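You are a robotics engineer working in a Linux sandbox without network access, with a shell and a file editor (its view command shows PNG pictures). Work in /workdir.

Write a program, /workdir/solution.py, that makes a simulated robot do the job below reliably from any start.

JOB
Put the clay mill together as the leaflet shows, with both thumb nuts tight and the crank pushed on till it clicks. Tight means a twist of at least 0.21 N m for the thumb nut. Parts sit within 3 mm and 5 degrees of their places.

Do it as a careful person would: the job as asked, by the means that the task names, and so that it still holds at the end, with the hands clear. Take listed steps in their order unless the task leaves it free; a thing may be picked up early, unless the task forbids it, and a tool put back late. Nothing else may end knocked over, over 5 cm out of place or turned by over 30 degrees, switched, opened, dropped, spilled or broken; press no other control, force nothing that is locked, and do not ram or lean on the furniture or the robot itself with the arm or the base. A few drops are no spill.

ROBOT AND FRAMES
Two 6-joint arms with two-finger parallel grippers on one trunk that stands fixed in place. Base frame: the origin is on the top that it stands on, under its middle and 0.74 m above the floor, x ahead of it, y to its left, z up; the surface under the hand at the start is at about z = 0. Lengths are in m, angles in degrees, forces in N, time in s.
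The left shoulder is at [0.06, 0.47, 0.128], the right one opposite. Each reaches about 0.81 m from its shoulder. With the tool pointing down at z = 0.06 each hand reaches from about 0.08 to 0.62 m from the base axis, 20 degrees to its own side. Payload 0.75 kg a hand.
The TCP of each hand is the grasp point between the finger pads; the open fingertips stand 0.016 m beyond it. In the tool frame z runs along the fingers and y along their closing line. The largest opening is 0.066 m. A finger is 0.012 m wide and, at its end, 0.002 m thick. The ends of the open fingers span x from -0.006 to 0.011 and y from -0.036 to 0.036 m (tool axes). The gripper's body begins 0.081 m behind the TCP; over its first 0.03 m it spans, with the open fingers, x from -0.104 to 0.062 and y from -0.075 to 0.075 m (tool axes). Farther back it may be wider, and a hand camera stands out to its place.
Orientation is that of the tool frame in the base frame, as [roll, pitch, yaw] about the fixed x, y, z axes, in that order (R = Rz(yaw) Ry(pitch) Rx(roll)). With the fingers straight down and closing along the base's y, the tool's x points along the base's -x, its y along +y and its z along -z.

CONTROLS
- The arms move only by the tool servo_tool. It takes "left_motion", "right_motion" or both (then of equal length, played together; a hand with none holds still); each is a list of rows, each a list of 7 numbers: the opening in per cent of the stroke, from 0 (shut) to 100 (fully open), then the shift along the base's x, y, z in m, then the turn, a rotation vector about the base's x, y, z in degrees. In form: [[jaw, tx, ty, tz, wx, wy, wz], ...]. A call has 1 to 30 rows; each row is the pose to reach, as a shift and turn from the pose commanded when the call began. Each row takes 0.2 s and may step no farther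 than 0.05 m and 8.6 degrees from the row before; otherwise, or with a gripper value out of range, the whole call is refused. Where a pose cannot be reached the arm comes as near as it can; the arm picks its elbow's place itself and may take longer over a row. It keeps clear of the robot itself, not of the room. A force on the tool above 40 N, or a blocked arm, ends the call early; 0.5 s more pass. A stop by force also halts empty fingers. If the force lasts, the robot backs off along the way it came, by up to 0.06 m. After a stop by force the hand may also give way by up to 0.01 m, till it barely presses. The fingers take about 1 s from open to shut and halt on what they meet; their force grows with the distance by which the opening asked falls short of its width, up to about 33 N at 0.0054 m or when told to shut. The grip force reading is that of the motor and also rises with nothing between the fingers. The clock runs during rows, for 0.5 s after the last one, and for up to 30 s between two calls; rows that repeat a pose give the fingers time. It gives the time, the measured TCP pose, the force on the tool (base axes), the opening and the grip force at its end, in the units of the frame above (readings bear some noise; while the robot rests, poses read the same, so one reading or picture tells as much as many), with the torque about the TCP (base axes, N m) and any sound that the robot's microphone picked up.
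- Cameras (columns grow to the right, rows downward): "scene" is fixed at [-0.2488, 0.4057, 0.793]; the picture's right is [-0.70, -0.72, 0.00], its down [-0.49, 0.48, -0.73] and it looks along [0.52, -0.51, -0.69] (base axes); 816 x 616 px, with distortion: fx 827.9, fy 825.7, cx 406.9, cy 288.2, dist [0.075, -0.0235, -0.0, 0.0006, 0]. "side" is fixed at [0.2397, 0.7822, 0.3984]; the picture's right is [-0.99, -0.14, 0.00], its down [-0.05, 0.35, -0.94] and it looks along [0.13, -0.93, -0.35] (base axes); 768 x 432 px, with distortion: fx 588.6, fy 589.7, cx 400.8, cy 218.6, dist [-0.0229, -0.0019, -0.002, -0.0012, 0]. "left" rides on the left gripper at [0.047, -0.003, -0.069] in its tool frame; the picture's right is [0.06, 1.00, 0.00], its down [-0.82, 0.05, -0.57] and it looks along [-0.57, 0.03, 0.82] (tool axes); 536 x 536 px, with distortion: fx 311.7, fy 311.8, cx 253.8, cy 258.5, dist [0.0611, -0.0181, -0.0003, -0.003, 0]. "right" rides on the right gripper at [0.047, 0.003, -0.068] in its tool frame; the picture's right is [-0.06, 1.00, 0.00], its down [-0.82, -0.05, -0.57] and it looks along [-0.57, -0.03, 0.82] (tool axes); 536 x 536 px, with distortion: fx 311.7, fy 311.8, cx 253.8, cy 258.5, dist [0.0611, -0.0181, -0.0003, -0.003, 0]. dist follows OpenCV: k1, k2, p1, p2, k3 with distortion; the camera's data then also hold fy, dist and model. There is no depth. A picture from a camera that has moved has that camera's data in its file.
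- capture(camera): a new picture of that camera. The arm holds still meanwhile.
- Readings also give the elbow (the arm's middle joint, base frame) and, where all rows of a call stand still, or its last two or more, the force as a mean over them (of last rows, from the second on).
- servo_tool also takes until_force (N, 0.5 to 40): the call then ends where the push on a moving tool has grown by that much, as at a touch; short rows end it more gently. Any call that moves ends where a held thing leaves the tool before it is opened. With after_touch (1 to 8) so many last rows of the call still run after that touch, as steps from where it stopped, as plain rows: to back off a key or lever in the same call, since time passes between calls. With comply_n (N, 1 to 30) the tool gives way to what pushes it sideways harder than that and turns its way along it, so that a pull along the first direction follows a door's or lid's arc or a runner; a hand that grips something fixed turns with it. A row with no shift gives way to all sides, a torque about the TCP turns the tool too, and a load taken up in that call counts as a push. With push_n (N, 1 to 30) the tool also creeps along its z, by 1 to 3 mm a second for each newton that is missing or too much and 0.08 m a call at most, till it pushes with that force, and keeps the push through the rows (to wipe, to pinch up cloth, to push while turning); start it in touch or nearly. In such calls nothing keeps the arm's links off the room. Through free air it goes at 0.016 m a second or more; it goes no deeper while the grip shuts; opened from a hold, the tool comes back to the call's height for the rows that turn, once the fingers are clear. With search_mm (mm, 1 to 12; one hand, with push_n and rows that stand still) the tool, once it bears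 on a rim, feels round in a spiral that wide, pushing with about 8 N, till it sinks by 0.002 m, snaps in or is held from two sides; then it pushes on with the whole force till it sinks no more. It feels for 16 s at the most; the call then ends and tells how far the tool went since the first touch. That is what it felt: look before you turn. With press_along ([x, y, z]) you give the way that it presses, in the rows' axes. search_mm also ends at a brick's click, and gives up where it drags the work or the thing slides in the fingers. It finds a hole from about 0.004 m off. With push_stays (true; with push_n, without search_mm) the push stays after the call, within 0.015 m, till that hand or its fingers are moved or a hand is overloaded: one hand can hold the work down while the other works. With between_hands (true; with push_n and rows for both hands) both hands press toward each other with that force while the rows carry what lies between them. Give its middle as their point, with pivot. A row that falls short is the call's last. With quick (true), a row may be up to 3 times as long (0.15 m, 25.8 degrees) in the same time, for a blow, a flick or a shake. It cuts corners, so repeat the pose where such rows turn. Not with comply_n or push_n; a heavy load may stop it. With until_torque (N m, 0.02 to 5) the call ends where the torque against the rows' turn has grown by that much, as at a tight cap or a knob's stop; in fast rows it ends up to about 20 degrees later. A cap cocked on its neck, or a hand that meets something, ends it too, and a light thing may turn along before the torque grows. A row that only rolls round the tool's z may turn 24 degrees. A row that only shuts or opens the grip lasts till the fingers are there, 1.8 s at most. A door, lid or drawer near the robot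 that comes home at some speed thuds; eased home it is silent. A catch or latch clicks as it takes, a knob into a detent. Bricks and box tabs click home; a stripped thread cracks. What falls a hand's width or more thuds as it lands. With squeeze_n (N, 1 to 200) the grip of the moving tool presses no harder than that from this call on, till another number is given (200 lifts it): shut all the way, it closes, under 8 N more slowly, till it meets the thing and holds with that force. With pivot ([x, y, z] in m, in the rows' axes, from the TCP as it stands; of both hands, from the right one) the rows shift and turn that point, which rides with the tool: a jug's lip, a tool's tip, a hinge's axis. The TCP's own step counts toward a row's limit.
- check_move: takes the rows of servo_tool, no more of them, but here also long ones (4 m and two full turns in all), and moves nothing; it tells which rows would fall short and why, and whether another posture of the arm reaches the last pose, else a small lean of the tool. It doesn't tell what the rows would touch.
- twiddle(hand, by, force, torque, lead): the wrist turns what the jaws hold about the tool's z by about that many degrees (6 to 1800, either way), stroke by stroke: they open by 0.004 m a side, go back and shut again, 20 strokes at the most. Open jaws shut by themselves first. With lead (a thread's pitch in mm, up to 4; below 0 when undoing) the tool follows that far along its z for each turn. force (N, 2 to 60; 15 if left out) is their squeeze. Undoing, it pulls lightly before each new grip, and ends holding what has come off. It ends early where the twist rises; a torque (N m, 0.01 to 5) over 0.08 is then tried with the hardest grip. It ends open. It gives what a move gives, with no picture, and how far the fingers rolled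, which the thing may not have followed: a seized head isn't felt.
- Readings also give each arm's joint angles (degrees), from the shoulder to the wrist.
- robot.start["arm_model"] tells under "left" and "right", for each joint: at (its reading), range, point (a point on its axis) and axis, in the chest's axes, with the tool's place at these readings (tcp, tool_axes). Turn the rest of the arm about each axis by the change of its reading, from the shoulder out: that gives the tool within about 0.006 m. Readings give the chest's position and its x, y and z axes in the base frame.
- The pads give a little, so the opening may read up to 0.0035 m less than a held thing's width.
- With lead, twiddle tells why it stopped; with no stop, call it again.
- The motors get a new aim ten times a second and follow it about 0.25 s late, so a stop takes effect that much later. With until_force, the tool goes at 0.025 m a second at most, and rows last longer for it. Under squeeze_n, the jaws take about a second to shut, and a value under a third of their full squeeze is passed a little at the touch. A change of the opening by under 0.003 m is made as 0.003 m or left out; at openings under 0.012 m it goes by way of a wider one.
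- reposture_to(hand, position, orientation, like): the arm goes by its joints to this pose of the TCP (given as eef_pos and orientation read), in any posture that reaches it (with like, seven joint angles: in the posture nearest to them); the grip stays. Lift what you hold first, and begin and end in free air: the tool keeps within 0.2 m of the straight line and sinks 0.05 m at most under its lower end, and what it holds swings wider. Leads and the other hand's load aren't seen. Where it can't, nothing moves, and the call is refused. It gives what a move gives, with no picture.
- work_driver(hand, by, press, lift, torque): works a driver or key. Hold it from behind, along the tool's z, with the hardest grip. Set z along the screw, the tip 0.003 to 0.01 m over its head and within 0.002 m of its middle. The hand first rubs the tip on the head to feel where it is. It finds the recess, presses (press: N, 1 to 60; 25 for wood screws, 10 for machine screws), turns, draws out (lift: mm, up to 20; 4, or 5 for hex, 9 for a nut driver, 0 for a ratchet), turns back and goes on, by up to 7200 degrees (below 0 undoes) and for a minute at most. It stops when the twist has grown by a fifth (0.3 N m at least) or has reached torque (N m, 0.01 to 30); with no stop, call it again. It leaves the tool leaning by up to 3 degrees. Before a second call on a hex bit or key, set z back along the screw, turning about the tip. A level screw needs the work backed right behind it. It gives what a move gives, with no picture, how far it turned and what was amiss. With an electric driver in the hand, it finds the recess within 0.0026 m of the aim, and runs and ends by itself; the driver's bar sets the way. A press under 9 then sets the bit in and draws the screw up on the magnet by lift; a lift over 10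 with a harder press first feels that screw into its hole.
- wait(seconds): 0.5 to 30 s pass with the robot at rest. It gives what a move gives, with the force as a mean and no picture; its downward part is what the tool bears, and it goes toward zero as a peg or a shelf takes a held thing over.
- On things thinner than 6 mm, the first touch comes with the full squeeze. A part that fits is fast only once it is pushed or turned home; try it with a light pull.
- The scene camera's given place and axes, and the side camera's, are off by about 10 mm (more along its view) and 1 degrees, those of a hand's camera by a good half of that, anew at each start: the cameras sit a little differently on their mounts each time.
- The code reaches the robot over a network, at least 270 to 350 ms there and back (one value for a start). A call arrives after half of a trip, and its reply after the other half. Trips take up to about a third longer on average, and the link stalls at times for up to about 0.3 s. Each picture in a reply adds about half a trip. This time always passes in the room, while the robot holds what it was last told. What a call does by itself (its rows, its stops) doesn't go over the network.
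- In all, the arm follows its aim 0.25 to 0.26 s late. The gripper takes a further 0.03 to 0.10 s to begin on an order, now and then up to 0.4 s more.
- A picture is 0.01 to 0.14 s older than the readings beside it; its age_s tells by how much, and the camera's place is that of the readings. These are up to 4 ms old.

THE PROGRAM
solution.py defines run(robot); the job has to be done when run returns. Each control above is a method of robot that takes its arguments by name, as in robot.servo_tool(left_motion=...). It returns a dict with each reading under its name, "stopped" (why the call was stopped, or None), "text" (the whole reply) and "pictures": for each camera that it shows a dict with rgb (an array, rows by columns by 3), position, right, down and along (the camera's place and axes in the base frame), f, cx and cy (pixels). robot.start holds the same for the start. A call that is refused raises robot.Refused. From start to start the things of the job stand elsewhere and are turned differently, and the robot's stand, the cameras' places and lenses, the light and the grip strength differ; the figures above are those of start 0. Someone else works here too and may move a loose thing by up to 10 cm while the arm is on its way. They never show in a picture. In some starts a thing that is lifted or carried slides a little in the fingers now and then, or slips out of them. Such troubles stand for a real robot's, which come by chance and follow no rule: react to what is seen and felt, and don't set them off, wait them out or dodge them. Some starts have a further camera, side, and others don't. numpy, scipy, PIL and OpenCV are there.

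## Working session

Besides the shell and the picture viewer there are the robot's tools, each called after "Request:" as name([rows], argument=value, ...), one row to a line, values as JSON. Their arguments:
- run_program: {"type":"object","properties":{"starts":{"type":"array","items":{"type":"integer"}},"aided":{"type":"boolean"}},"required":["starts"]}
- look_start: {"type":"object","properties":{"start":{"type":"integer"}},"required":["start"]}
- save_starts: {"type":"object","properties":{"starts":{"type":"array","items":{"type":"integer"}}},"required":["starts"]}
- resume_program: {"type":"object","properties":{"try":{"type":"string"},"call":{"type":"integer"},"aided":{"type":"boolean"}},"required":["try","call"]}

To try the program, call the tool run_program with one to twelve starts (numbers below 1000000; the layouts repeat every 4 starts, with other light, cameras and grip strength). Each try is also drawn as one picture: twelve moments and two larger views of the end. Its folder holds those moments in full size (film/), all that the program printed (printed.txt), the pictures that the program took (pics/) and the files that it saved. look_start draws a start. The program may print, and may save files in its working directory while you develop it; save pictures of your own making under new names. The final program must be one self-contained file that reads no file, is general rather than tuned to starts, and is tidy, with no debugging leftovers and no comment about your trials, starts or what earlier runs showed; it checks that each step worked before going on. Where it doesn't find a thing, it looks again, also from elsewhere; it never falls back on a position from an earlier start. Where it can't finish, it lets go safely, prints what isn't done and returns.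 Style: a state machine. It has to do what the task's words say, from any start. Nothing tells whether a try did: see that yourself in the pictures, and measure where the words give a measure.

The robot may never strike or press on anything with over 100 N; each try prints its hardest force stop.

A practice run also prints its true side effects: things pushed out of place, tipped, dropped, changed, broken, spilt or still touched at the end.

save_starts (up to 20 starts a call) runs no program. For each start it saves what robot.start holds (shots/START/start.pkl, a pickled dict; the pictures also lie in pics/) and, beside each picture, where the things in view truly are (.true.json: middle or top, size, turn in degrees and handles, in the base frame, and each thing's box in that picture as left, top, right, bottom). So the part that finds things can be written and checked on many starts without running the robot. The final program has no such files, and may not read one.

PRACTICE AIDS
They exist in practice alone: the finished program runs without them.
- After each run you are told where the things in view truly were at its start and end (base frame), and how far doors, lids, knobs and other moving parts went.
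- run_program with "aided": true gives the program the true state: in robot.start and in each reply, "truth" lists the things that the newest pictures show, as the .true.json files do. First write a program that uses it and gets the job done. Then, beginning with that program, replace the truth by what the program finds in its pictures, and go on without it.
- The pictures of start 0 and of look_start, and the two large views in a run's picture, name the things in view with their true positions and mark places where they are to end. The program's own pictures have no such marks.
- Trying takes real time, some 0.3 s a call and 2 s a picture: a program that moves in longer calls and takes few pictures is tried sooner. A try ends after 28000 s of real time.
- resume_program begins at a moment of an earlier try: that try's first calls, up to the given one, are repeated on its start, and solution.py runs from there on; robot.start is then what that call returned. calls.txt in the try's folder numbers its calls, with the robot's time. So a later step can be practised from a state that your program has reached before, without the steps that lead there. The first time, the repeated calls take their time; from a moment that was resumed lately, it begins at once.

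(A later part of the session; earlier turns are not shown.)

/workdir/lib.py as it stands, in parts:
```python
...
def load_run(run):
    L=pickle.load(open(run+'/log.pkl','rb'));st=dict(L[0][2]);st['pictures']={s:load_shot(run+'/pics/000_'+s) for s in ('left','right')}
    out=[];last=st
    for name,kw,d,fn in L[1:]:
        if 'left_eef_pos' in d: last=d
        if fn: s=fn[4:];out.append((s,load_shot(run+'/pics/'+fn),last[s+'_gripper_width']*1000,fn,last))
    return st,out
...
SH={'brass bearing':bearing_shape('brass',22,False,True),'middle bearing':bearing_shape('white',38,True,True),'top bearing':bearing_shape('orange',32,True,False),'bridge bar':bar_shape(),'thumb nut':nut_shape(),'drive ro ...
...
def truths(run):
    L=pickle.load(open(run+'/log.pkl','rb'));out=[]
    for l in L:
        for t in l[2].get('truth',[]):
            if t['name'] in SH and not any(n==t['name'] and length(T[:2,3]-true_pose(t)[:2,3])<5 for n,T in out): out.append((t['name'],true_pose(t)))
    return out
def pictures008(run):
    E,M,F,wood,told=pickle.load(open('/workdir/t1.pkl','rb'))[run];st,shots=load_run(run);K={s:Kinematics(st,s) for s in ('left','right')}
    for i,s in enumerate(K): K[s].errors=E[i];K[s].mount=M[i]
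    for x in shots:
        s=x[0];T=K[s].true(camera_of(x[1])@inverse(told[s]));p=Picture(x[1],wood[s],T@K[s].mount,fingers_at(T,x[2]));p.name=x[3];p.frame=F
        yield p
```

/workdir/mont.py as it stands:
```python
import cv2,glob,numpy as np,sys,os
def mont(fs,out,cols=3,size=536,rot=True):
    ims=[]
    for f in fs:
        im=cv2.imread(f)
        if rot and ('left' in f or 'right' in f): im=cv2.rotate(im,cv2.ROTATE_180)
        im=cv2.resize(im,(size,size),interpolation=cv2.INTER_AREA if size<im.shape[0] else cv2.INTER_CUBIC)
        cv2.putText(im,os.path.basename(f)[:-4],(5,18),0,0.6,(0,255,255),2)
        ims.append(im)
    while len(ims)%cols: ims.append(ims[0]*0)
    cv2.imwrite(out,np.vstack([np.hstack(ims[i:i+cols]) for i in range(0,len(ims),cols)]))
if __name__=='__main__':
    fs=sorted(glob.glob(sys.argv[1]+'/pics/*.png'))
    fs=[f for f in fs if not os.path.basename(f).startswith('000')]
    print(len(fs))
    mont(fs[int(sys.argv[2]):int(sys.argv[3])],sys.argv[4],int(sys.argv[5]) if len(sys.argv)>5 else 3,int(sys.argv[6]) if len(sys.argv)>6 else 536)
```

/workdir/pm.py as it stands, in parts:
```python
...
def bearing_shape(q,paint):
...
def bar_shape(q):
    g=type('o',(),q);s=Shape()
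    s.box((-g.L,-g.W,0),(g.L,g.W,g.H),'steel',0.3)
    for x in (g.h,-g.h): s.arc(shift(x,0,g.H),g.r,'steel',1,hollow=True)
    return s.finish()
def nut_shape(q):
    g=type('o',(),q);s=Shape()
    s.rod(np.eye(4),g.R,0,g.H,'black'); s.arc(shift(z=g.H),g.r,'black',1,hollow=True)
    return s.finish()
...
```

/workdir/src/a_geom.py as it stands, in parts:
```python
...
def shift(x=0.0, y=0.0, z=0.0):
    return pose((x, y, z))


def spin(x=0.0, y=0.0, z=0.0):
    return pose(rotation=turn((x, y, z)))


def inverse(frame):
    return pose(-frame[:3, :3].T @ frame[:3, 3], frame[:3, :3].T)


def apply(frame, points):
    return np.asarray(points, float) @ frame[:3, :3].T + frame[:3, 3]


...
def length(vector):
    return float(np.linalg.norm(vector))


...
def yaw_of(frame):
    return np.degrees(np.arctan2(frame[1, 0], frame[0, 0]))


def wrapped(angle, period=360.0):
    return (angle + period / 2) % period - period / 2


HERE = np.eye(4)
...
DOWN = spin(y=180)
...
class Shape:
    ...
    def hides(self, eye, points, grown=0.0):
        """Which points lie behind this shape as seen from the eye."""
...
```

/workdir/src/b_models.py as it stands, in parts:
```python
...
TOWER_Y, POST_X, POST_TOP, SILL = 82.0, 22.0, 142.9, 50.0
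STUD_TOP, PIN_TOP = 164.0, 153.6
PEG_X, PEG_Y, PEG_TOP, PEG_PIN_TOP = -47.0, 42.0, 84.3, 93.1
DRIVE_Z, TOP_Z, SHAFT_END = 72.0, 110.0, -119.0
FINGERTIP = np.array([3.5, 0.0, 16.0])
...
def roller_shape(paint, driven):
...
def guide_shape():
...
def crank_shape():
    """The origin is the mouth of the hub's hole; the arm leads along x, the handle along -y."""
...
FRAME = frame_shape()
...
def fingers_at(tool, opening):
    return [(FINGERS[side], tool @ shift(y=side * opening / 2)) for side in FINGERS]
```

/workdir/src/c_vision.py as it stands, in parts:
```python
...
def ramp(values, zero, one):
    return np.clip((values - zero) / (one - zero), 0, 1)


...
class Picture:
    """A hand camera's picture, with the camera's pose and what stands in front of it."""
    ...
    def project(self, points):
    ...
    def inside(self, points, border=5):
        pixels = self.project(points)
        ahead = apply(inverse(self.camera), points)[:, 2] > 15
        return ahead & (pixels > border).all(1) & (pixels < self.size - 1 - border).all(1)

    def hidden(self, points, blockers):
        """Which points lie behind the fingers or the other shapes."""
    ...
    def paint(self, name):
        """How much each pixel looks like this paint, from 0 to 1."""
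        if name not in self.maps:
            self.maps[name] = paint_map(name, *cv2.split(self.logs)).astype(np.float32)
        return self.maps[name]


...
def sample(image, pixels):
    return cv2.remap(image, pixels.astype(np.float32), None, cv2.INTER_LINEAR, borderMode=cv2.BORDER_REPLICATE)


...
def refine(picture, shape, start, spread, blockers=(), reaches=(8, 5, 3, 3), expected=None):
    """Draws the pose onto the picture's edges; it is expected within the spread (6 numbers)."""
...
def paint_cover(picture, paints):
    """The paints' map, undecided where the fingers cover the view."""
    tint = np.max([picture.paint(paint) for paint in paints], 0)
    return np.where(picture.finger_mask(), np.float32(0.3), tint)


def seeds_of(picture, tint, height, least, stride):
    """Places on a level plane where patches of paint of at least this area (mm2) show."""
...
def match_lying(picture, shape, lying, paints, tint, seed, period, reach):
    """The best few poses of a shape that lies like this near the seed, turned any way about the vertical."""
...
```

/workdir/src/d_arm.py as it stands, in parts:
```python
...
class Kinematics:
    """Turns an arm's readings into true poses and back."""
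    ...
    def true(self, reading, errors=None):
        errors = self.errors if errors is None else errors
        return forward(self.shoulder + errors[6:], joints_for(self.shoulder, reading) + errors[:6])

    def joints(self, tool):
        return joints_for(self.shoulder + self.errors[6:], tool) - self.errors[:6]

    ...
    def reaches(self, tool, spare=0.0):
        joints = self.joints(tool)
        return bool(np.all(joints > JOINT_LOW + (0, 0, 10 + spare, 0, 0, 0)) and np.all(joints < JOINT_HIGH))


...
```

View /workdir/v/a.png

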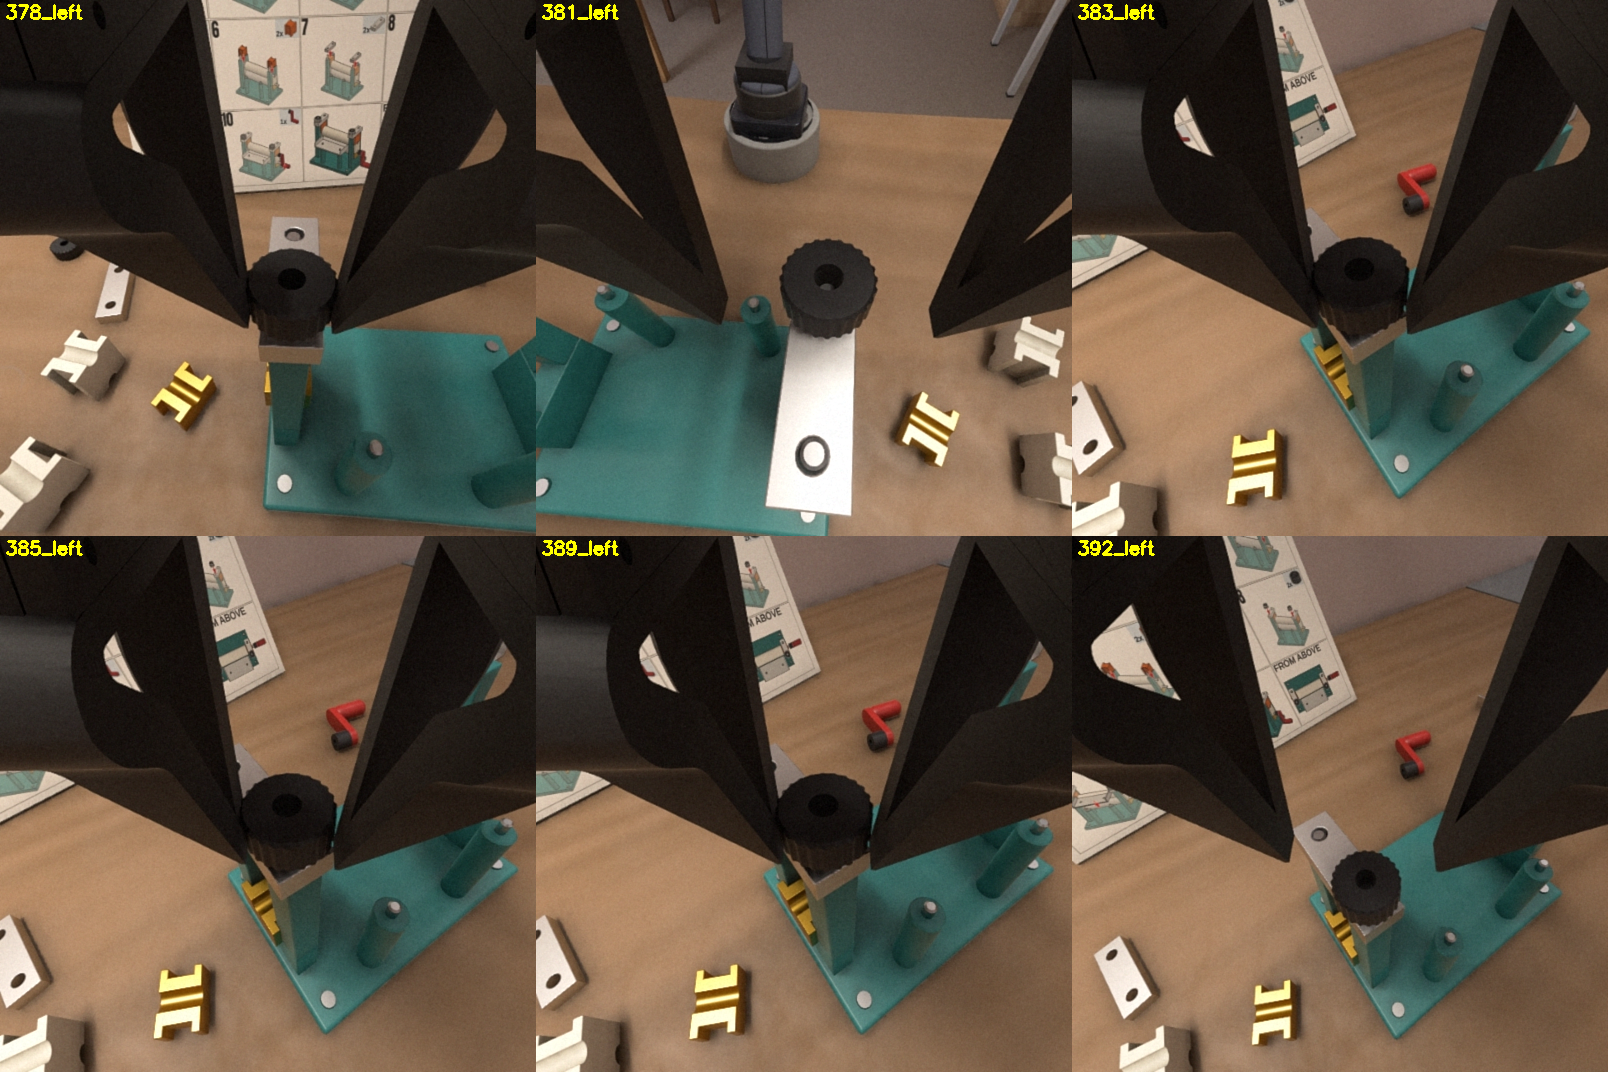

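```bash
cd /workdir; export OPENBLAS_NUM_THREADS=1; python - <<'E'
import json,glob,numpy as np
for s in range(4):
    seen={}
    for f in glob.glob(f'shots/{s}/pics/*.true.json')+glob.glob(f'shots/{s}/*.true.json'):
        d=json.load(open(f));d=d if isinstance(d,list) else d.get('things',d)
        for t in d:
            c=t.get('centre',t.get('top'));seen[(t['name'],tuple(np.round(np.array(c)*1000).astype(int)))]=(np.round(np.array(t.get('size',[0]))*1000).astype(int).tolist(),t.get('yaw'))
    print('L',s,'; '.join(f"{k[0]} {list(map(int,k[1]))} {v[0] if k[0] not in ('brass bearing','middle bearing','top bearing','bridge bar','thumb nut') else ''} {v[1]}" for k,v in sorted(seen.items())))
E
ls v | head -50; ls runs/008_start2/pics | grep png | tr '\n' ' '
python -c "
from mont import *
import glob
fs=sorted(glob.glob('runs/008_start2/pics/*_right.png'))[1:7]
mont(fs,'v/a.png',3,536)"
```

```text
L 0 brass bearing [176, 42, 11]  -87.0; brass bearing [252, 93, 11]  -103.0; bridge bar [407, -39, 6]  -61.0; bridge bar [446, 63, 6]  -116.0; crank [435, -275, 10] [66, 20, 62] 6.0; drive roller [224, -400, 26] [36, 36, 216] 33.0; feed guide [405, -466, 9] [126, 54, 18] -87.0; middle bearing [202, 146, 19]  -111.0; middle bearing [275, 46, 19]  -86.0; pegged heart [284, 401, 16] [29, 24, 17] -92.0; roller rest [252, -369, 14] [110, 140, 27] -57.0; thumb nut [362, 146, 7]  -82.0; thumb nut [507, 219, 7]  -103.0; top bearing [222, 229, 16]  -65.0; top bearing [360, 93, 16]  -87.0; top roller [286, -347, 26] [36, 36, 194] -147.0
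L 1 brass bearing [150, 116, 11]  -64.0; brass bearing [279, 148, 11]  -116.0; bridge bar [379, 242, 6]  -78.0; bridge bar [412, 182, 6]  -65.0; crank [436, -129, 10] [66, 20, 62] -12.0; drive roller [199, -317, 26] [36, 36, 216] -14.0; feed guide [447, -340, 9] [126, 54, 18] -85.0; header sign [225, -695, 44] [260, 9, 78] 0.0; middle bearing [221, 222, 19]  -113.0; middle bearing [296, 226, 19]  -101.0; roller rest [241, -317, 14] [110, 140, 27] -104.0; thumb nut [345, 298, 7]  -67.0; thumb nut [432, 317, 7]  -96.0; top bearing [226, 311, 16]  -86.0; top bearing [286, 373, 16]  -80.0; top roller [281, -327, 26] [36, 36, 194] 166.0
L 2 brass bearing [114, 137, 11]  -129.0; brass bearing [192, 131, 11]  -111.0; bridge bar [382, 236, 6]  -61.0; bridge bar [419, 72, 6]  -55.0; crank [501, -158, 10] [66, 20, 62] 1.0; drive roller [119, -240, 26] [36, 36, 216] 5.0; feed guide [440, -340, 9] [126, 54, 18] -60.0; middle bearing [211, 235, 19]  -104.0; middle bearing [307, 167, 19]  -103.0; pegged heart [284, 501, 16] [29, 24, 17] -92.0; pegged star [343, 501, 16] [31, 29, 17] -97.0; thumb nut [362, 369, 7]  -123.0; thumb nut [460, 203, 7]  -88.0; top bearing [165, 321, 16]  -93.0; top bearing [296, 310, 16]  -94.0; top roller [199, -222, 26] [36, 36, 194] -175.0
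L 3 brass bearing [123, 81, 11]  -116.0; brass bearing [288, 176, 11]  -85.0; bridge bar [364, 188, 6]  -66.0; bridge bar [404, 266, 6]  -99.0; crank [454, -153, 10] [66, 20, 62] 20.0; drive roller [246, -313, 26] [36, 36, 216] 1.0; feed guide [401, -322, 9] [126, 54, 18] -89.0; middle bearing [220, 206, 19]  -116.0; middle bearing [304, 248, 19]  -115.0; pegged star [343, 501, 16] [31, 29, 17] -97.0; roller rest [286, -302, 14] [110, 140, 27] -89.0; thumb nut [459, 193, 7]  -81.0; thumb nut [474, 250, 7]  -59.0; top bearing [154, 226, 16]  -86.0; top bearing [243, 343, 16]  -102.0; top roller [327, -302, 26] [36, 36, 194] -179.0
a.png
b.png
l0.png
l1.png
000_left.png 000_right.png 000_scene.png 000_side.png 006_left.png 010_left.png 013_left.png 017_left.png 021_left.png 025_left.png 029_left.png 033_left.png 037_left.png 042_right.png 046_right.png 050_right.png 053_right.png 057_right.png 061_right.png 065_right.png 069_right.png 073_right.png 
```

View /workdir/v/a.png

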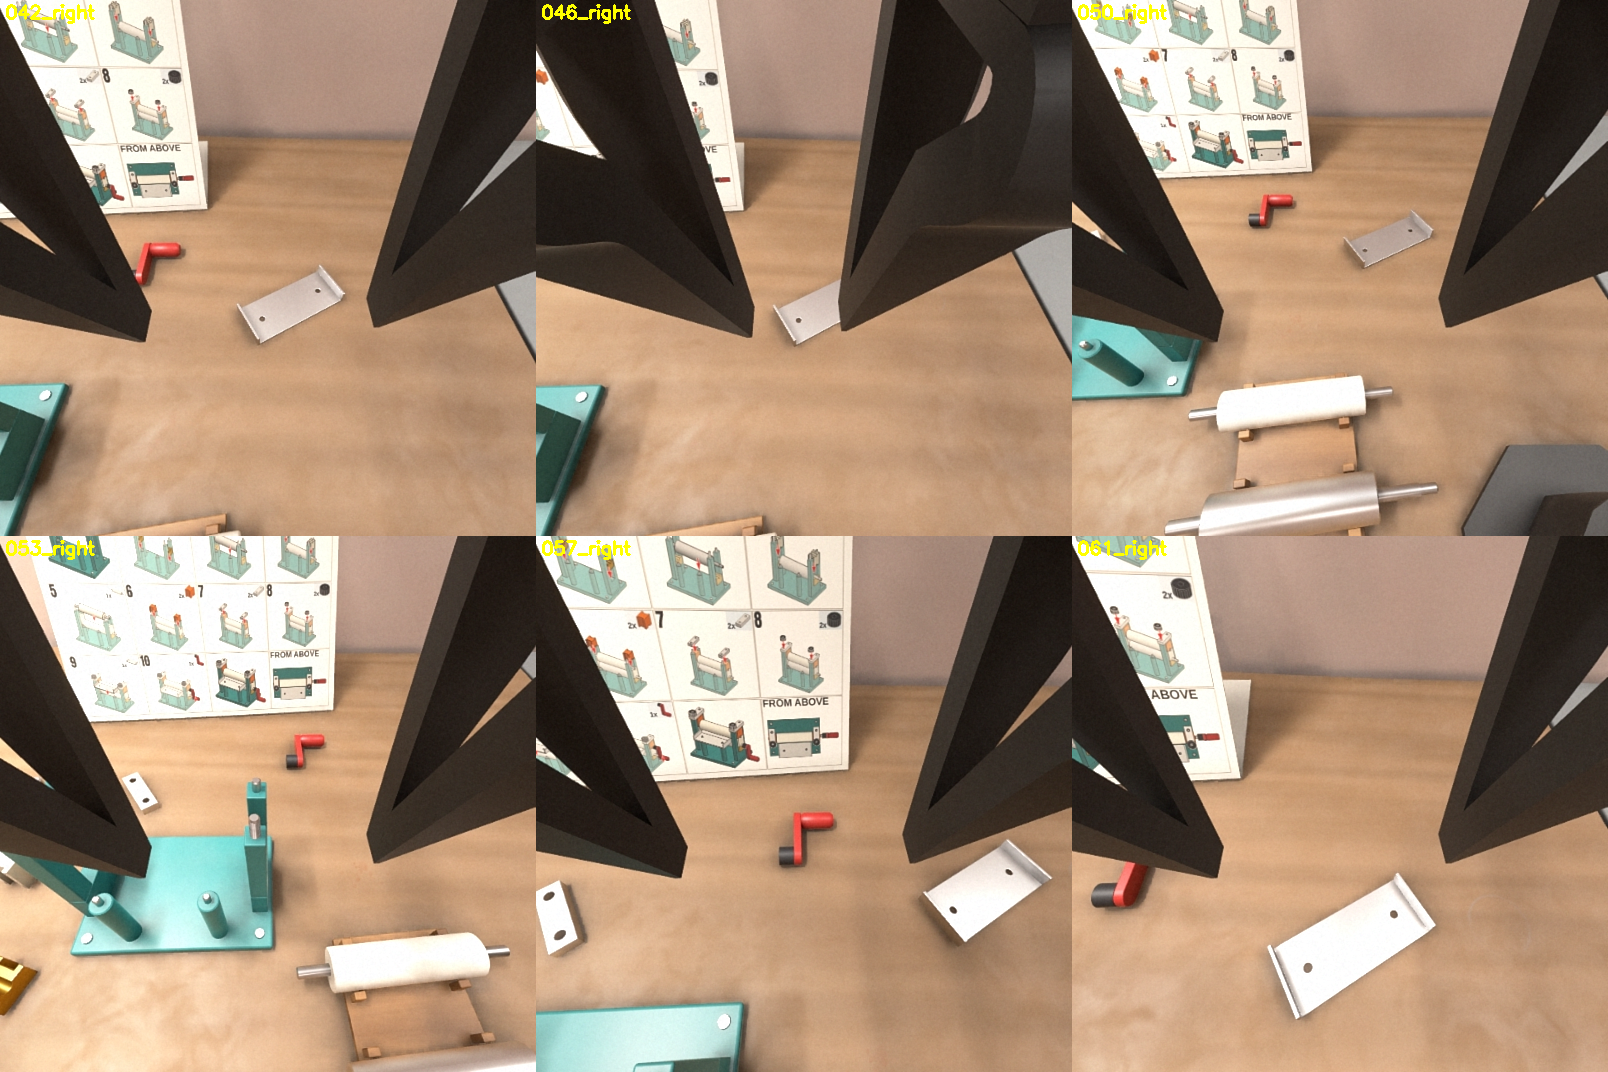

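```bash
cd /workdir; export OPENBLAS_NUM_THREADS=1; cat > src/f_parts.py <<'E'


# ---------------------------------------------------------------------------
# The parts: how they lie, how they are held, where they belong, how they are found
# ---------------------------------------------------------------------------

class Hold:
    """A way to grip a part: the tool's pose in the part's axes, and the width between the fingers."""

    def __init__(self, point, width, axes=HERE, lean=0.0, depth=0.0):
        self.tool = shift(*point) @ axes @ spin(y=lean) @ DOWN @ shift(*((0, 0, depth) - FINGERTIP))
        self.width = width


def holds_round(point, width, yaws, depth):
    """Holds from all sides of a level closing line through the point."""
    return [Hold(point, width, spin(z=yaw + flip), lean, depth)
            for yaw in yaws for flip in (0, 180) for lean in np.arange(0, 360, 15)]


class Kind:
    """A sort of part. It is fitted with one of its holds; the spare ones only move it about the table."""

    def __init__(self, name, shape, paints, period, holds, spare=(), height=0.0, tipped=()):
        self.name, self.shape, self.paints, self.period = name, shape, paints, period
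        self.holds, self.spare = holds, list(spare)
        self.upright = shift(z=height)
        self.tipped = [shift(z=-apply(way, shape.corners)[:, 2].min()) @ way for way in tipped]
        self.symmetries = [spin(z=yaw) for yaw in np.arange(0, 360, period)]
        self.skin = np.vstack([shape.corners, shape.core[::5]])


def bearing_kind(name, paint, height, groove_below, groove_above, depth):
    spare = holds_round((0, 0, height / 2), 27, [0], 3)
    spare += holds_round((0, 11, height / 2), 35.8, [90], 3) + holds_round((0, -11, height / 2), 35.8, [90], 3)
    return Kind(name, bearing_shape(paint, height, groove_below, groove_above), [paint], 180,
                [Hold((0, 0, height - depth), 27)], spare, tipped=[spin(x=90), spin(y=90), spin(y=180)])


ROLLER_HOLDS = [Hold((0, 0, 0), 36, spin(z=yaw), depth=9) for yaw in (90, -90)]
BRASS_BEARING = bearing_kind("brass bearing", "brass", 22, False, True, 10)
MIDDLE_BEARING = bearing_kind("middle bearing", "white", 38, True, True, 11)
TOP_BEARING = bearing_kind("top bearing", "orange", 32, True, False, 9.5)
DRIVE_ROLLER = Kind("drive roller", roller_shape("steel", True), ["steel"], 360, ROLLER_HOLDS, height=26, tipped=[HERE])
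TOP_ROLLER = Kind("top roller", roller_shape("white", False), ["white", "steel"], 180, ROLLER_HOLDS, height=26, tipped=[HERE])
BAR = Kind("bridge bar", bar_shape(), ["steel"], 180, [Hold((0, 0, 3), 22)], holds_round((0, 0, 6), 22, [0], 3), tipped=[spin(x=90)])
NUT = Kind("thumb nut", nut_shape(), ["black"], 15, [Hold((-1.5, 0, 3), 28)], holds_round((0, 0, 7), 28, [0], 4), tipped=[spin(y=90)])
GUIDE = Kind("feed guide", guide_shape(), ["steel"], 180, [Hold((-5, side * 61.5, 5.5), 3, lean=-20) for side in (1, -1)])
CRANK = Kind("crank", crank_shape(), ["red", "black"], 360, [Hold((0, -8, 0), 20, spin(z=90), -30, 6)], height=10)
LARGE = [DRIVE_ROLLER, TOP_ROLLER, GUIDE, CRANK]


class Seat:
    """A part's place in the frame. It comes in against the way out, and meets its guides this far from home."""

    def __init__(self, kind, place, entry, out=(0, 0, 1), short=0.0):
        self.kind, self.place, self.entry, self.out = kind, place, entry, np.array(out, float)
        self.short = short
        self.name = kind.name + (" (left)" if place[1, 3] == TOWER_Y else " (right)" if place[1, 3] == -TOWER_Y else "")

    def at(self, distance):
        return shift(*(distance * self.out)) @ self.place


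def both_towers(kind, x, z, top, short=0.0):
    return [Seat(kind, shift(x, side * TOWER_Y, z), top - z, short=short) for side in (-1, 1)]


BAR_TOP = POST_TOP + 12
LEAFLET = [
    *both_towers(BRASS_BEARING, 0, SILL, POST_TOP, short=10.0),
    Seat(DRIVE_ROLLER, shift(z=DRIVE_Z), 18),
    *both_towers(MIDDLE_BEARING, 0, DRIVE_Z, POST_TOP),
    Seat(TOP_ROLLER, shift(z=TOP_Z), 18),
    *both_towers(TOP_BEARING, 0, TOP_Z, POST_TOP),
    *both_towers(BAR, 0, POST_TOP, STUD_TOP),
    *both_towers(NUT, -POST_X, BAR_TOP, STUD_TOP),
    Seat(GUIDE, shift(PEG_X, 0, PEG_TOP), PEG_PIN_TOP - PEG_TOP),
    Seat(CRANK, shift(0, SHAFT_END + 15, DRIVE_Z), 15, out=(0, -1, 0)),
]


class Part:
    """A loose part as a picture showed it."""

    def __init__(self, kind, place, lying, score, eye):
        self.kind, self.place, self.lying, self.score, self.eye = kind, place, lying, score, eye

    @property
    def middle(self):
        return apply(self.place, self.kind.shape.middle)


def in_work_area(point):
    return 30 < point[0] < 580 and abs(point[1]) < 580


def shaft_seen(picture, place, side, blockers):
    """How plainly a long shaft end shows on this side of a roller: from 0 (bare table) to 1, or None."""
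    points = apply(place, [(x, side * y, 0) for y in range(103, 117) for x in np.arange(-3, 3.1)])
    if not picture.inside(points).all() or picture.hidden(points, blockers).any():
        return None
    return float(ramp(sample(picture.paint("steel"), picture.project(points)[None]).reshape(14, -1).max(1).mean(), 0.15, 0.6))


def told_apart(picture, part, blockers):
    """Only the drive roller has a long end: weighs a roller's score by that, and turns it the right way."""
    near, far = (shaft_seen(picture, part.place, side, blockers) for side in (-1, 1))
    long_near, long_far = (0.4 if seen is None else seen for seen in (near, far))
    if part.kind is TOP_ROLLER:
        part.score *= 1 - 0.8 * max(long_near, long_far)
    else:
        part.score *= 0.2 + 0.8 * max(long_near, long_far)
        if long_far > long_near:
            part.place = part.place @ spin(z=180)
    return part


def match_part(picture, kind, lying, seed, blockers, reach):
    """The part of this kind that shows best within some pixels of the seed, or None."""
    tint = paint_cover(picture, kind.paints)
    period = kind.period if lying is kind.upright else 360
    best = None
    for cover, place in match_lying(picture, kind.shape, lying, kind.paints, tint, seed, period, reach):
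        if cover > 0.25:
            far = length(place[:3, 3] - picture.camera[:3, 3]) > 220
            fit = refine(picture, kind.shape, place, [6, 6, 0.7, 0.4, 0.4, 10], blockers, (6, 4, 3, 3) if far else (10, 6, 4, 3))
            score = fit.support * np.sqrt(cover) * ramp(fit.shown, 0.1, 0.7)
            if best is None or score > best.score:
                best = Part(kind, fit.place, lying, score, picture.camera[:3, 3])
    return best


def spot_parts(picture, kind, lying, blockers):
    """All that looks like a part of this kind, lying this way."""
    reach = kind.shape.reach
    height = apply(lying, kind.shape.middle)[2]
    for seed in seeds_of(picture, paint_cover(picture, kind.paints[:1]), height, 0.25 * reach ** 2, max(45, 2 * reach)):
        if in_work_area(seed):
            pixels = int(8 + 0.6 * reach * picture.focal[0] / length(seed - picture.camera[:3, 3]))
            part = match_part(picture, kind, lying, seed, blockers, pixels)
            if part and part.score > 0.25 and in_work_area(part.middle):
                yield told_apart(picture, part, blockers) if kind.holds is ROLLER_HOLDS else part


def pick_out(sightings, known, missing):
    """The likeliest of the sightings, as many of each kind as are missing, none hidden by or inside another thing."""
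    def weight(part):
        agreeing = [other.score for other in sightings if other.kind is part.kind and length(other.eye - part.eye) > 20
                    and length(other.middle - part.middle) < 8]
        return part.score + 0.5 * max(agreeing, default=0) + (part.kind in LARGE) * (part.score > 0.35)

    chosen, things = [], list(known)
    for part in sorted(sightings, key=weight, reverse=True):
        if part.score > 0.3 and sum(other.kind is part.kind for other in chosen) < missing[part.kind]:
            if not any(shape.hides(apply(inverse(place), part.eye), apply(inverse(place), [part.middle]), 4.0)[0]
                       for shape, place in things):
                chosen.append(part)
                things.append((part.kind.shape, part.place))
    return chosen
E
sed -i 's/\[a-e\]_/[a-f]_/' lib.py
cat > t4.py <<'E'
from lib import *
from collections import Counter
missing=Counter(s.kind for s in LEAFLET)
for run in sorted(glob.glob('runs/008_*'))[int(sys.argv[1])::2]:
    tr=truths(run);t0=time.time();S=[]
    for p in pictures008(run):
        if int(p.name[:3]) in (10,46,47): continue
        bl=[(FRAME,p.frame)]
        for k in missing: S+=spot_parts(p,k,k.upright,bl)
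    ch=pick_out(S,bl,missing)
    print(run,round(time.time()-t0),len(S),len(ch),'of',len(tr))
    for c in ch:
        e,m,T=min([(length(c.middle-apply(T,SH[m].middle)),m,T) for m,T in tr],key=lambda a:a[0]);dy=wrapped(yaw_of(c.place)-yaw_of(T),c.kind.period)
        if m!=c.kind.name or e>4 or (abs(dy)>4 and c.kind is not NUT) or c.score<0.55: print('   ',c.kind.name,round(c.score,2),c.middle,'|',m,round(e,1),round(dy))
    bad=[]
    for c in S:
        e,m,T=min([(length(c.middle-apply(T,SH[m].middle)),m,T) for m,T in tr],key=lambda a:a[0]);dy=wrapped(yaw_of(c.place)-yaw_of(T),c.kind.period)
        if m!=c.kind.name or e>10 or abs(dy)>10: bad.append((round(c.score,2),c.kind.name,m,round(e),round(dy)))
    print('    worst',[(float(b[0]),)+b[1:] for b in sorted(bad,reverse=True)[:3]])
E
python t4.py 0 > v/o0.txt & python t4.py 1 > v/o1.txt; wait; cat v/o0.txt v/o1.txt
```

```text
runs/008_start0 37 271 12 of 14
    crank 0.86 [ 439.5  -274.64    9.82] | crank 4.5 1
    feed guide 0.63 [ 414.38 -462.19    8.94] | feed guide 10.1 1
    thumb nut 0.97 [508.42 222.95   6.98] | thumb nut 4.2 -2
    bridge bar 0.66 [418.13 -34.2    6.  ] | bridge bar 12.1 0
    worst [(0.66, 'bridge bar', 'bridge bar', 12, 0), (0.63, 'thumb nut', 'thumb nut', 353, -2), (0.63, 'feed guide', 'feed guide', 10, 1)]
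runs/008_start13 38 327 14 of 14
    feed guide 0.88 [ 438.3  -343.68    8.47] | feed guide 9.5 -1
    crank 0.89 [ 428.85 -133.69    9.78] | crank 7.7 -1
    top roller 0.84 [ 271.44 -328.77   26.25] | top roller 8.7 -1
    drive roller 0.56 [ 190.61 -318.55   25.78] | drive roller 8.5 -1
    middle bearing 0.85 [290.86 225.47  19.04] | middle bearing 5.2 0
    top bearing 0.76 [285.37 368.65  16.03] | top bearing 4.4 -3
    bridge bar 0.63 [373.76 240.59   6.12] | bridge bar 5.4 -1
    worst [(0.66, 'feed guide', 'feed guide', 12, -1), (0.65, 'feed guide', 'feed guide', 12, -1), (0.6, 'drive roller', 'top roller', 16, -1)]
runs/008_start3 34 326 14 of 14
    drive roller 0.49 [ 246.61 -313.82   25.89] | drive roller 1.0 -1
    thumb nut 0.97 [462.89 190.13   7.01] | thumb nut 4.8 6
    thumb nut 0.95 [479.74 245.64   7.09] | thumb nut 7.2 -1
    middle bearing 0.91 [307.82 245.06  19.03] | middle bearing 4.8 0
    bridge bar 0.86 [408.68 263.3    5.98] | bridge bar 5.4 0
    worst [(0.69, 'drive roller', 'top roller', 12, -1), (0.68, 'drive roller', 'top roller', 12, -1), (0.54, 'bridge bar', 'top bearing', 205, -13)]
runs/008_start6 38 257 13 of 14
    drive roller 0.73 [ 199.71 -230.32   26.08] | top roller 8.3 0
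    bridge bar 0.73 [426.93  77.4    6.03] | bridge bar 9.6 0
    worst [(0.8, 'bridge bar', 'bridge bar', 10, 0), (0.73, 'drive roller', 'top roller', 8, 0), (0.72, 'drive roller', 'top roller', 8, 0)]
runs/008_start11 33 364 14 of 14
    crank 0.87 [ 457.5  -155.08   10.25] | crank 4.1 0
    drive roller 0.49 [ 247.69 -312.9    25.78] | drive roller 1.7 -1
    thumb nut 0.95 [479.93 244.97   7.12] | thumb nut 7.8 -2
    thumb nut 0.96 [464.48 187.07   7.13] | thumb nut 8.8 5
    top bearing 0.94 [247.54 342.97  15.89] | top bearing 4.7 0
    middle bearing 0.86 [307.78 244.59  19.04] | middle bearing 5.1 0
    middle bearing 0.85 [223.82 204.56  18.97] | middle bearing 4.1 0
    bridge bar 0.88 [408.67 262.58   5.98] | bridge bar 6.4 0
    bridge bar 0.75 [374.35 190.37   5.99] | bridge bar 10.4 0
    worst [(0.75, 'bridge bar', 'bridge bar', 10, 0), (0.67, 'drive roller', 'top roller', 11, 0), (0.65, 'drive roller', 'top roller', 12, 0)]
runs/008_start2 33 304 14 of 14
    drive roller 0.51 [ 120.4  -242.96   25.72] | drive roller 3.3 -1
    bridge bar 0.71 [428.29  76.89   6.04] | bridge bar 10.5 0
    worst [(0.72, 'drive roller', 'top roller', 8, 0), (0.71, 'bridge bar', 'bridge bar', 10, 0), (0.67, 'bridge bar', 'bridge bar', 11, 0)]
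runs/008_start4 36 325 14 of 14
    crank 0.85 [ 439.71 -275.09    9.83] | crank 4.7 1
    top roller 0.49 [ 292.15 -348.49   26.13] | top roller 6.3 0
    drive roller 0.44 [ 284.21 -402.37   25.92] | top roller 55.4 -32
    top bearing 0.96 [364.15  94.18  15.83] | top bearing 4.3 1
    thumb nut 0.95 [509.21 222.58   6.95] | thumb nut 4.2 -2
    middle bearing 0.91 [279.03  46.2   19.03] | middle bearing 4.0 1
    brass bearing 0.86 [179.95  41.04  10.84] | brass bearing 4.1 1
    bridge bar 0.74 [450.42  65.17   5.96] | bridge bar 4.9 1
    bridge bar 0.62 [411.95 -37.65   5.99] | bridge bar 5.1 0
    feed guide 0.3 [ 412.41 -462.49    8.7 ] | feed guide 8.2 1
    worst [(0.56, 'middle bearing', 'top roller', 11, -32), (0.54, 'thumb nut', 'thumb nut', 348, -2), (0.54, 'middle bearing', 'top roller', 12, -33)]
runs/008_start9 35 345 14 of 14
    feed guide 0.85 [ 437.44 -343.56    8.11] | feed guide 10.2 -1
    top roller 0.88 [ 270.64 -328.79   26.26] | top roller 10.5 -1
    crank 0.83 [ 429.01 -133.63    9.96] | crank 8.4 -1
    drive roller 0.57 [ 190.49 -318.66   25.92] | drive roller 8.7 -1
    thumb nut 0.92 [429.49 313.77   6.97] | thumb nut 4.1 6
    middle bearing 0.84 [292.01 224.26  19.05] | middle bearing 4.3 -1
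    bridge bar 0.85 [374.7  240.22   5.99] | bridge bar 4.7 -1
    bridge bar 0.77 [417.02 180.6    5.94] | bridge bar 5.2 -1
    top bearing 0.75 [285.24 368.39  16.04] | top bearing 4.7 -3
    worst [(0.88, 'top roller', 'top roller', 11, -1), (0.85, 'feed guide', 'feed guide', 10, -1), (0.82, 'feed guide', 'feed guide', 11, -1)]
```

```bash
cd /workdir; export OPENBLAS_NUM_THREADS=1; cat > t5.py <<'E'
from lib import *
st,shots=load_run('runs/008_start2');K=Kinematics(st,'left');shot=shots[0][1]
p=Picture(shot,np.zeros(3,np.float32),HERE,())
G=np.array([(x,y,12) for x in range(60,570,20) for y in range(-60,560,20)],float)
def cover(x,y,z,yaw,pitch):
    T=shift(x,y,z)@spin(z=-yaw)@spin(y=pitch)@DOWN
    if not K.reaches(T,8) or K.joints(T)[4]>118: return None
    p.camera=T@K.mount;p.fingers=fingers_at(T,66)
    ok=np.linalg.norm(G-p.camera[:3,3],axis=1)<450
    for d in ((25,25,0),(25,-25,0),(-25,25,0),(-25,-25,0)):
        P=G+d;ok&=p.inside(P)&~p.hidden(P,())
    return ok
base=[(180,100,270,0,0),(300,170,240,90,-10),(220,80,240,45,0),(360,80,220,135,0),(280,300,280,0,0)]
C=sum(cover(*v).astype(int) if cover(*v) is not None else 0 for v in base)
print([cover(*v) is not None for v in base])
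cand={v:cover(*v) for v in [(x,y,z,yaw,pi) for x in (180,260,340,420) for y in (150,250,350,450) for z in (230,270) for yaw in (0,-45,-90,45,180) for pi in (0,15) if length((x-60,y-470))>200]}
cand={k:v for k,v in cand.items() if v is not None}
W=np.where((G[:,1]<480)&(G[:,0]>90)&(G[:,0]<540),1,0.3)*(np.hypot(G[:,0]-60,G[:,1]-470)>130)
for i in range(5):
    v=max(cand,key=lambda k:(W*cand[k]*np.where(C==0,1,np.where(C==1,0.35,0.03))).sum());C=C+cand[v];print(v,(W*(C==0)).sum()/W.sum(),(W*(C<2)).sum()/W.sum())
print('\n'.join(''.join(str(min(c,9)) for c in r[::-1]) for r in C.reshape(26,-1)[::-1]))
E
python t5.py
```

```text
[True, True, True, True, True]
(420, 350, 270, 180, 15) 0.14430501930501932 0.3613256113256113
(180, 150, 270, 0, 15) 0.07882882882882884 0.2824967824967825
(260, 450, 230, 0, 15) 0.05051480051480052 0.19948519948519947
(420, 150, 230, 45, 0) 0.015926640926640926 0.15363577863577865
(340, 150, 230, 180, 15) 0.008687258687258689 0.10617760617760619
0111111110000111100001111211111
1111111111110111112211112211111
1112222223332333322221122211111
2222223333332233332222222112211
2222223333322223332233222113321
2222222333322222322333222132222
2222222333322222343446653233322
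2221222333223344446666656554331
1111112333224443444556665664332
2111112332234443444555576655443
2222122332233443445556876764433
1222223322233342355667766754543
1222223322222232355677766553333
0222233332222233355777665443333
0222233323222223246777664443333
0122333323434324345776664443432
1122333333443323434565554444433
1111222222333323443545554344443
1112222332233224443444454333323
1112222333343334333344445434432
1111001222223333333344444444443
0000000011111233333343333233332
0000000011111122222222333224332
0000000001111222222222223322321
0000000001111222222222222221210
0000000001111111111111111110000
```

```bash
cd /workdir; export OPENBLAS_NUM_THREADS=1; ls src; cat > t6.py <<'E'
from lib import *
for run in sorted(glob.glob('runs/008_*'))[int(sys.argv[1])::2]:
    tr=[t for t in truths(run) if 'roller' in t[0]]
    for p in pictures008(run):
        if 'left' in p.name: continue
        bl=[(FRAME,p.frame)]
        for n,T in tr:
            if not p.inside(apply(T,[(0,0,0)]))[0] or p.hidden(apply(T,[(0,0,18)]),bl)[0]: continue
            k=TOP_ROLLER;c=match_part(p,k,k.upright,T[:3,3],bl,30)
            if not c or c.score<0.3: continue
            P=apply(c.place,[(x,y,0) for x in np.arange(-13,13.1,2) for y in range(-50,51,10)]);P=P[p.inside(P)];P=P[~p.hidden(P,bl)]
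            v=sample(p.logs,p.project(P)[None])[0]
            print(run[-7:],p.name[:3],n[:5],round(c.score,2),[None if (s:=shaft_seen(p,c.place,d,bl)) is None else round(s,1) for d in (-1,1)],np.percentile(v[:,2],[10,50,90]),np.median(v[:,:2],0))
E
python t6.py 0 > v/o0.txt & python t6.py 1 > v/o1.txt; wait; cat v/o0.txt v/o1.txt | sort -k3,3 -s | cut -c1-110
```

```text
a_geom.py
b_models.py
c_vision.py
d_arm.py
e_hand.py
f_parts.py
start13 043 drive 0.3 [0.0, None] [0.02 0.23 0.54] [-0.13  0.17]
start13 047 drive 0.39 [0.0, None] [0.08 0.3  0.55] [-0.14  0.17]
start13 051 drive 0.53 [0.0, 1.0] [0.1  0.38 0.57] [-0.15  0.17]
start13 054 drive 0.49 [0.0, None] [0.1  0.27 0.61] [-0.13  0.18]
_start3 042 drive 0.42 [1.0, 0.0] [0.05 0.3  0.45] [-0.17  0.19]
_start3 046 drive 0.36 [1.0, 0.0] [0.2  0.43 0.46] [-0.23  0.21]
_start3 050 drive 0.48 [1.0, 0.0] [0.11 0.32 0.44] [-0.17  0.2 ]
_start3 053 drive 0.4 [None, 0.0] [-0.32  0.03  0.43] [-0.15  0.19]
start11 042 drive 0.45 [1.0, 0.0] [0.13 0.38 0.44] [-0.17  0.19]
start11 046 drive 0.43 [1.0, 0.0] [0.04 0.29 0.4 ] [-0.16  0.19]
start11 050 drive 0.54 [None, 0.0] [0.08 0.29 0.4 ] [-0.17  0.2 ]
start11 053 drive 0.45 [None, 0.0] [-0.27  0.11  0.44] [-0.14  0.19]
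_start4 050 drive 0.42 [None, 0.5] [0.01 0.25 0.6 ] [-0.14  0.17]
_start9 050 drive 0.56 [0.0, 1.0] [0.03 0.24 0.48] [-0.12  0.15]
_start9 053 drive 0.59 [0.0, None] [-0.26  0.01  0.46] [-0.08  0.11]
_start0 050 top r 0.39 [None, 0.0] [0.46 0.59 0.63] [-0.15  0.15]
start13 043 top r 0.84 [0.0, 0.0] [0.53 0.59 0.61] [-0.2   0.17]
start13 047 top r 0.88 [0.0, 0.0] [0.55 0.59 0.6 ] [-0.2   0.18]
start13 051 top r 0.74 [0.0, 0.0] [0.51 0.61 0.62] [-0.23  0.18]
start13 054 top r 0.79 [0.0, None] [0.44 0.59 0.62] [-0.21  0.16]
start13 058 top r 0.4 [0.0, None] [0.51 0.58 0.61] [-0.2   0.17]
_start3 042 top r 0.7 [0.0, 0.0] [0.45 0.45 0.46] [-0.25  0.25]
_start3 046 top r 0.7 [0.0, 0.0] [0.45 0.46 0.46] [-0.25  0.25]
_start3 050 top r 0.55 [None, 0.0] [0.38 0.45 0.46] [-0.25  0.25]
_start3 057 top r 0.7 [None, 0.0] [0.36 0.42 0.45] [-0.22  0.21]
_start6 050 top r 0.57 [0.0, 0.0] [0.4  0.44 0.45] [-0.23  0.25]
_start6 053 top r 0.39 [1.0, 0.0] [0.29 0.42 0.43] [-0.21  0.22]
start11 042 top r 0.8 [0.0, 0.0] [0.44 0.44 0.44] [-0.2   0.19]
start11 046 top r 0.81 [0.0, 0.0] [0.39 0.43 0.43] [-0.21  0.19]
start11 050 top r 0.7 [None, 0.0] [0.33 0.44 0.44] [-0.2   0.19]
start11 057 top r 0.76 [None, 0.0] [0.37 0.42 0.44] [-0.19  0.18]
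_start2 050 top r 0.64 [0.0, 0.0] [0.45 0.47 0.47] [-0.22  0.23]
_start2 053 top r 0.38 [0.0, 0.0] [0.45 0.47 0.47] [-0.22  0.23]
_start4 042 top r 0.72 [0.0, None] [0.55 0.6  0.61] [-0.2   0.19]
_start4 046 top r 0.71 [0.0, None] [0.46 0.5  0.52] [-0.19  0.2 ]
_start4 050 top r 0.72 [None, 0.0] [0.57 0.6  0.61] [-0.2   0.22]
_start4 053 top r 0.57 [None, 0.0] [0.52 0.56 0.6 ] [-0.19  0.19]
_start9 042 top r 0.89 [0.0, 0.0] [0.52 0.55 0.58] [-0.2  0.2]
_start9 046 top r 0.88 [0.0, 0.0] [0.51 0.54 0.56] [-0.2  0.2]
_start9 050 top r 0.77 [0.0, 0.0] [0.44 0.52 0.54] [-0.2  0.2]
_start9 053 top r 0.62 [0.0, None] [0.3  0.44 0.47] [-0.18  0.17]
_start9 057 top r 0.33 [0.0, None] [0.42 0.51 0.57] [-0.19  0.18]
```

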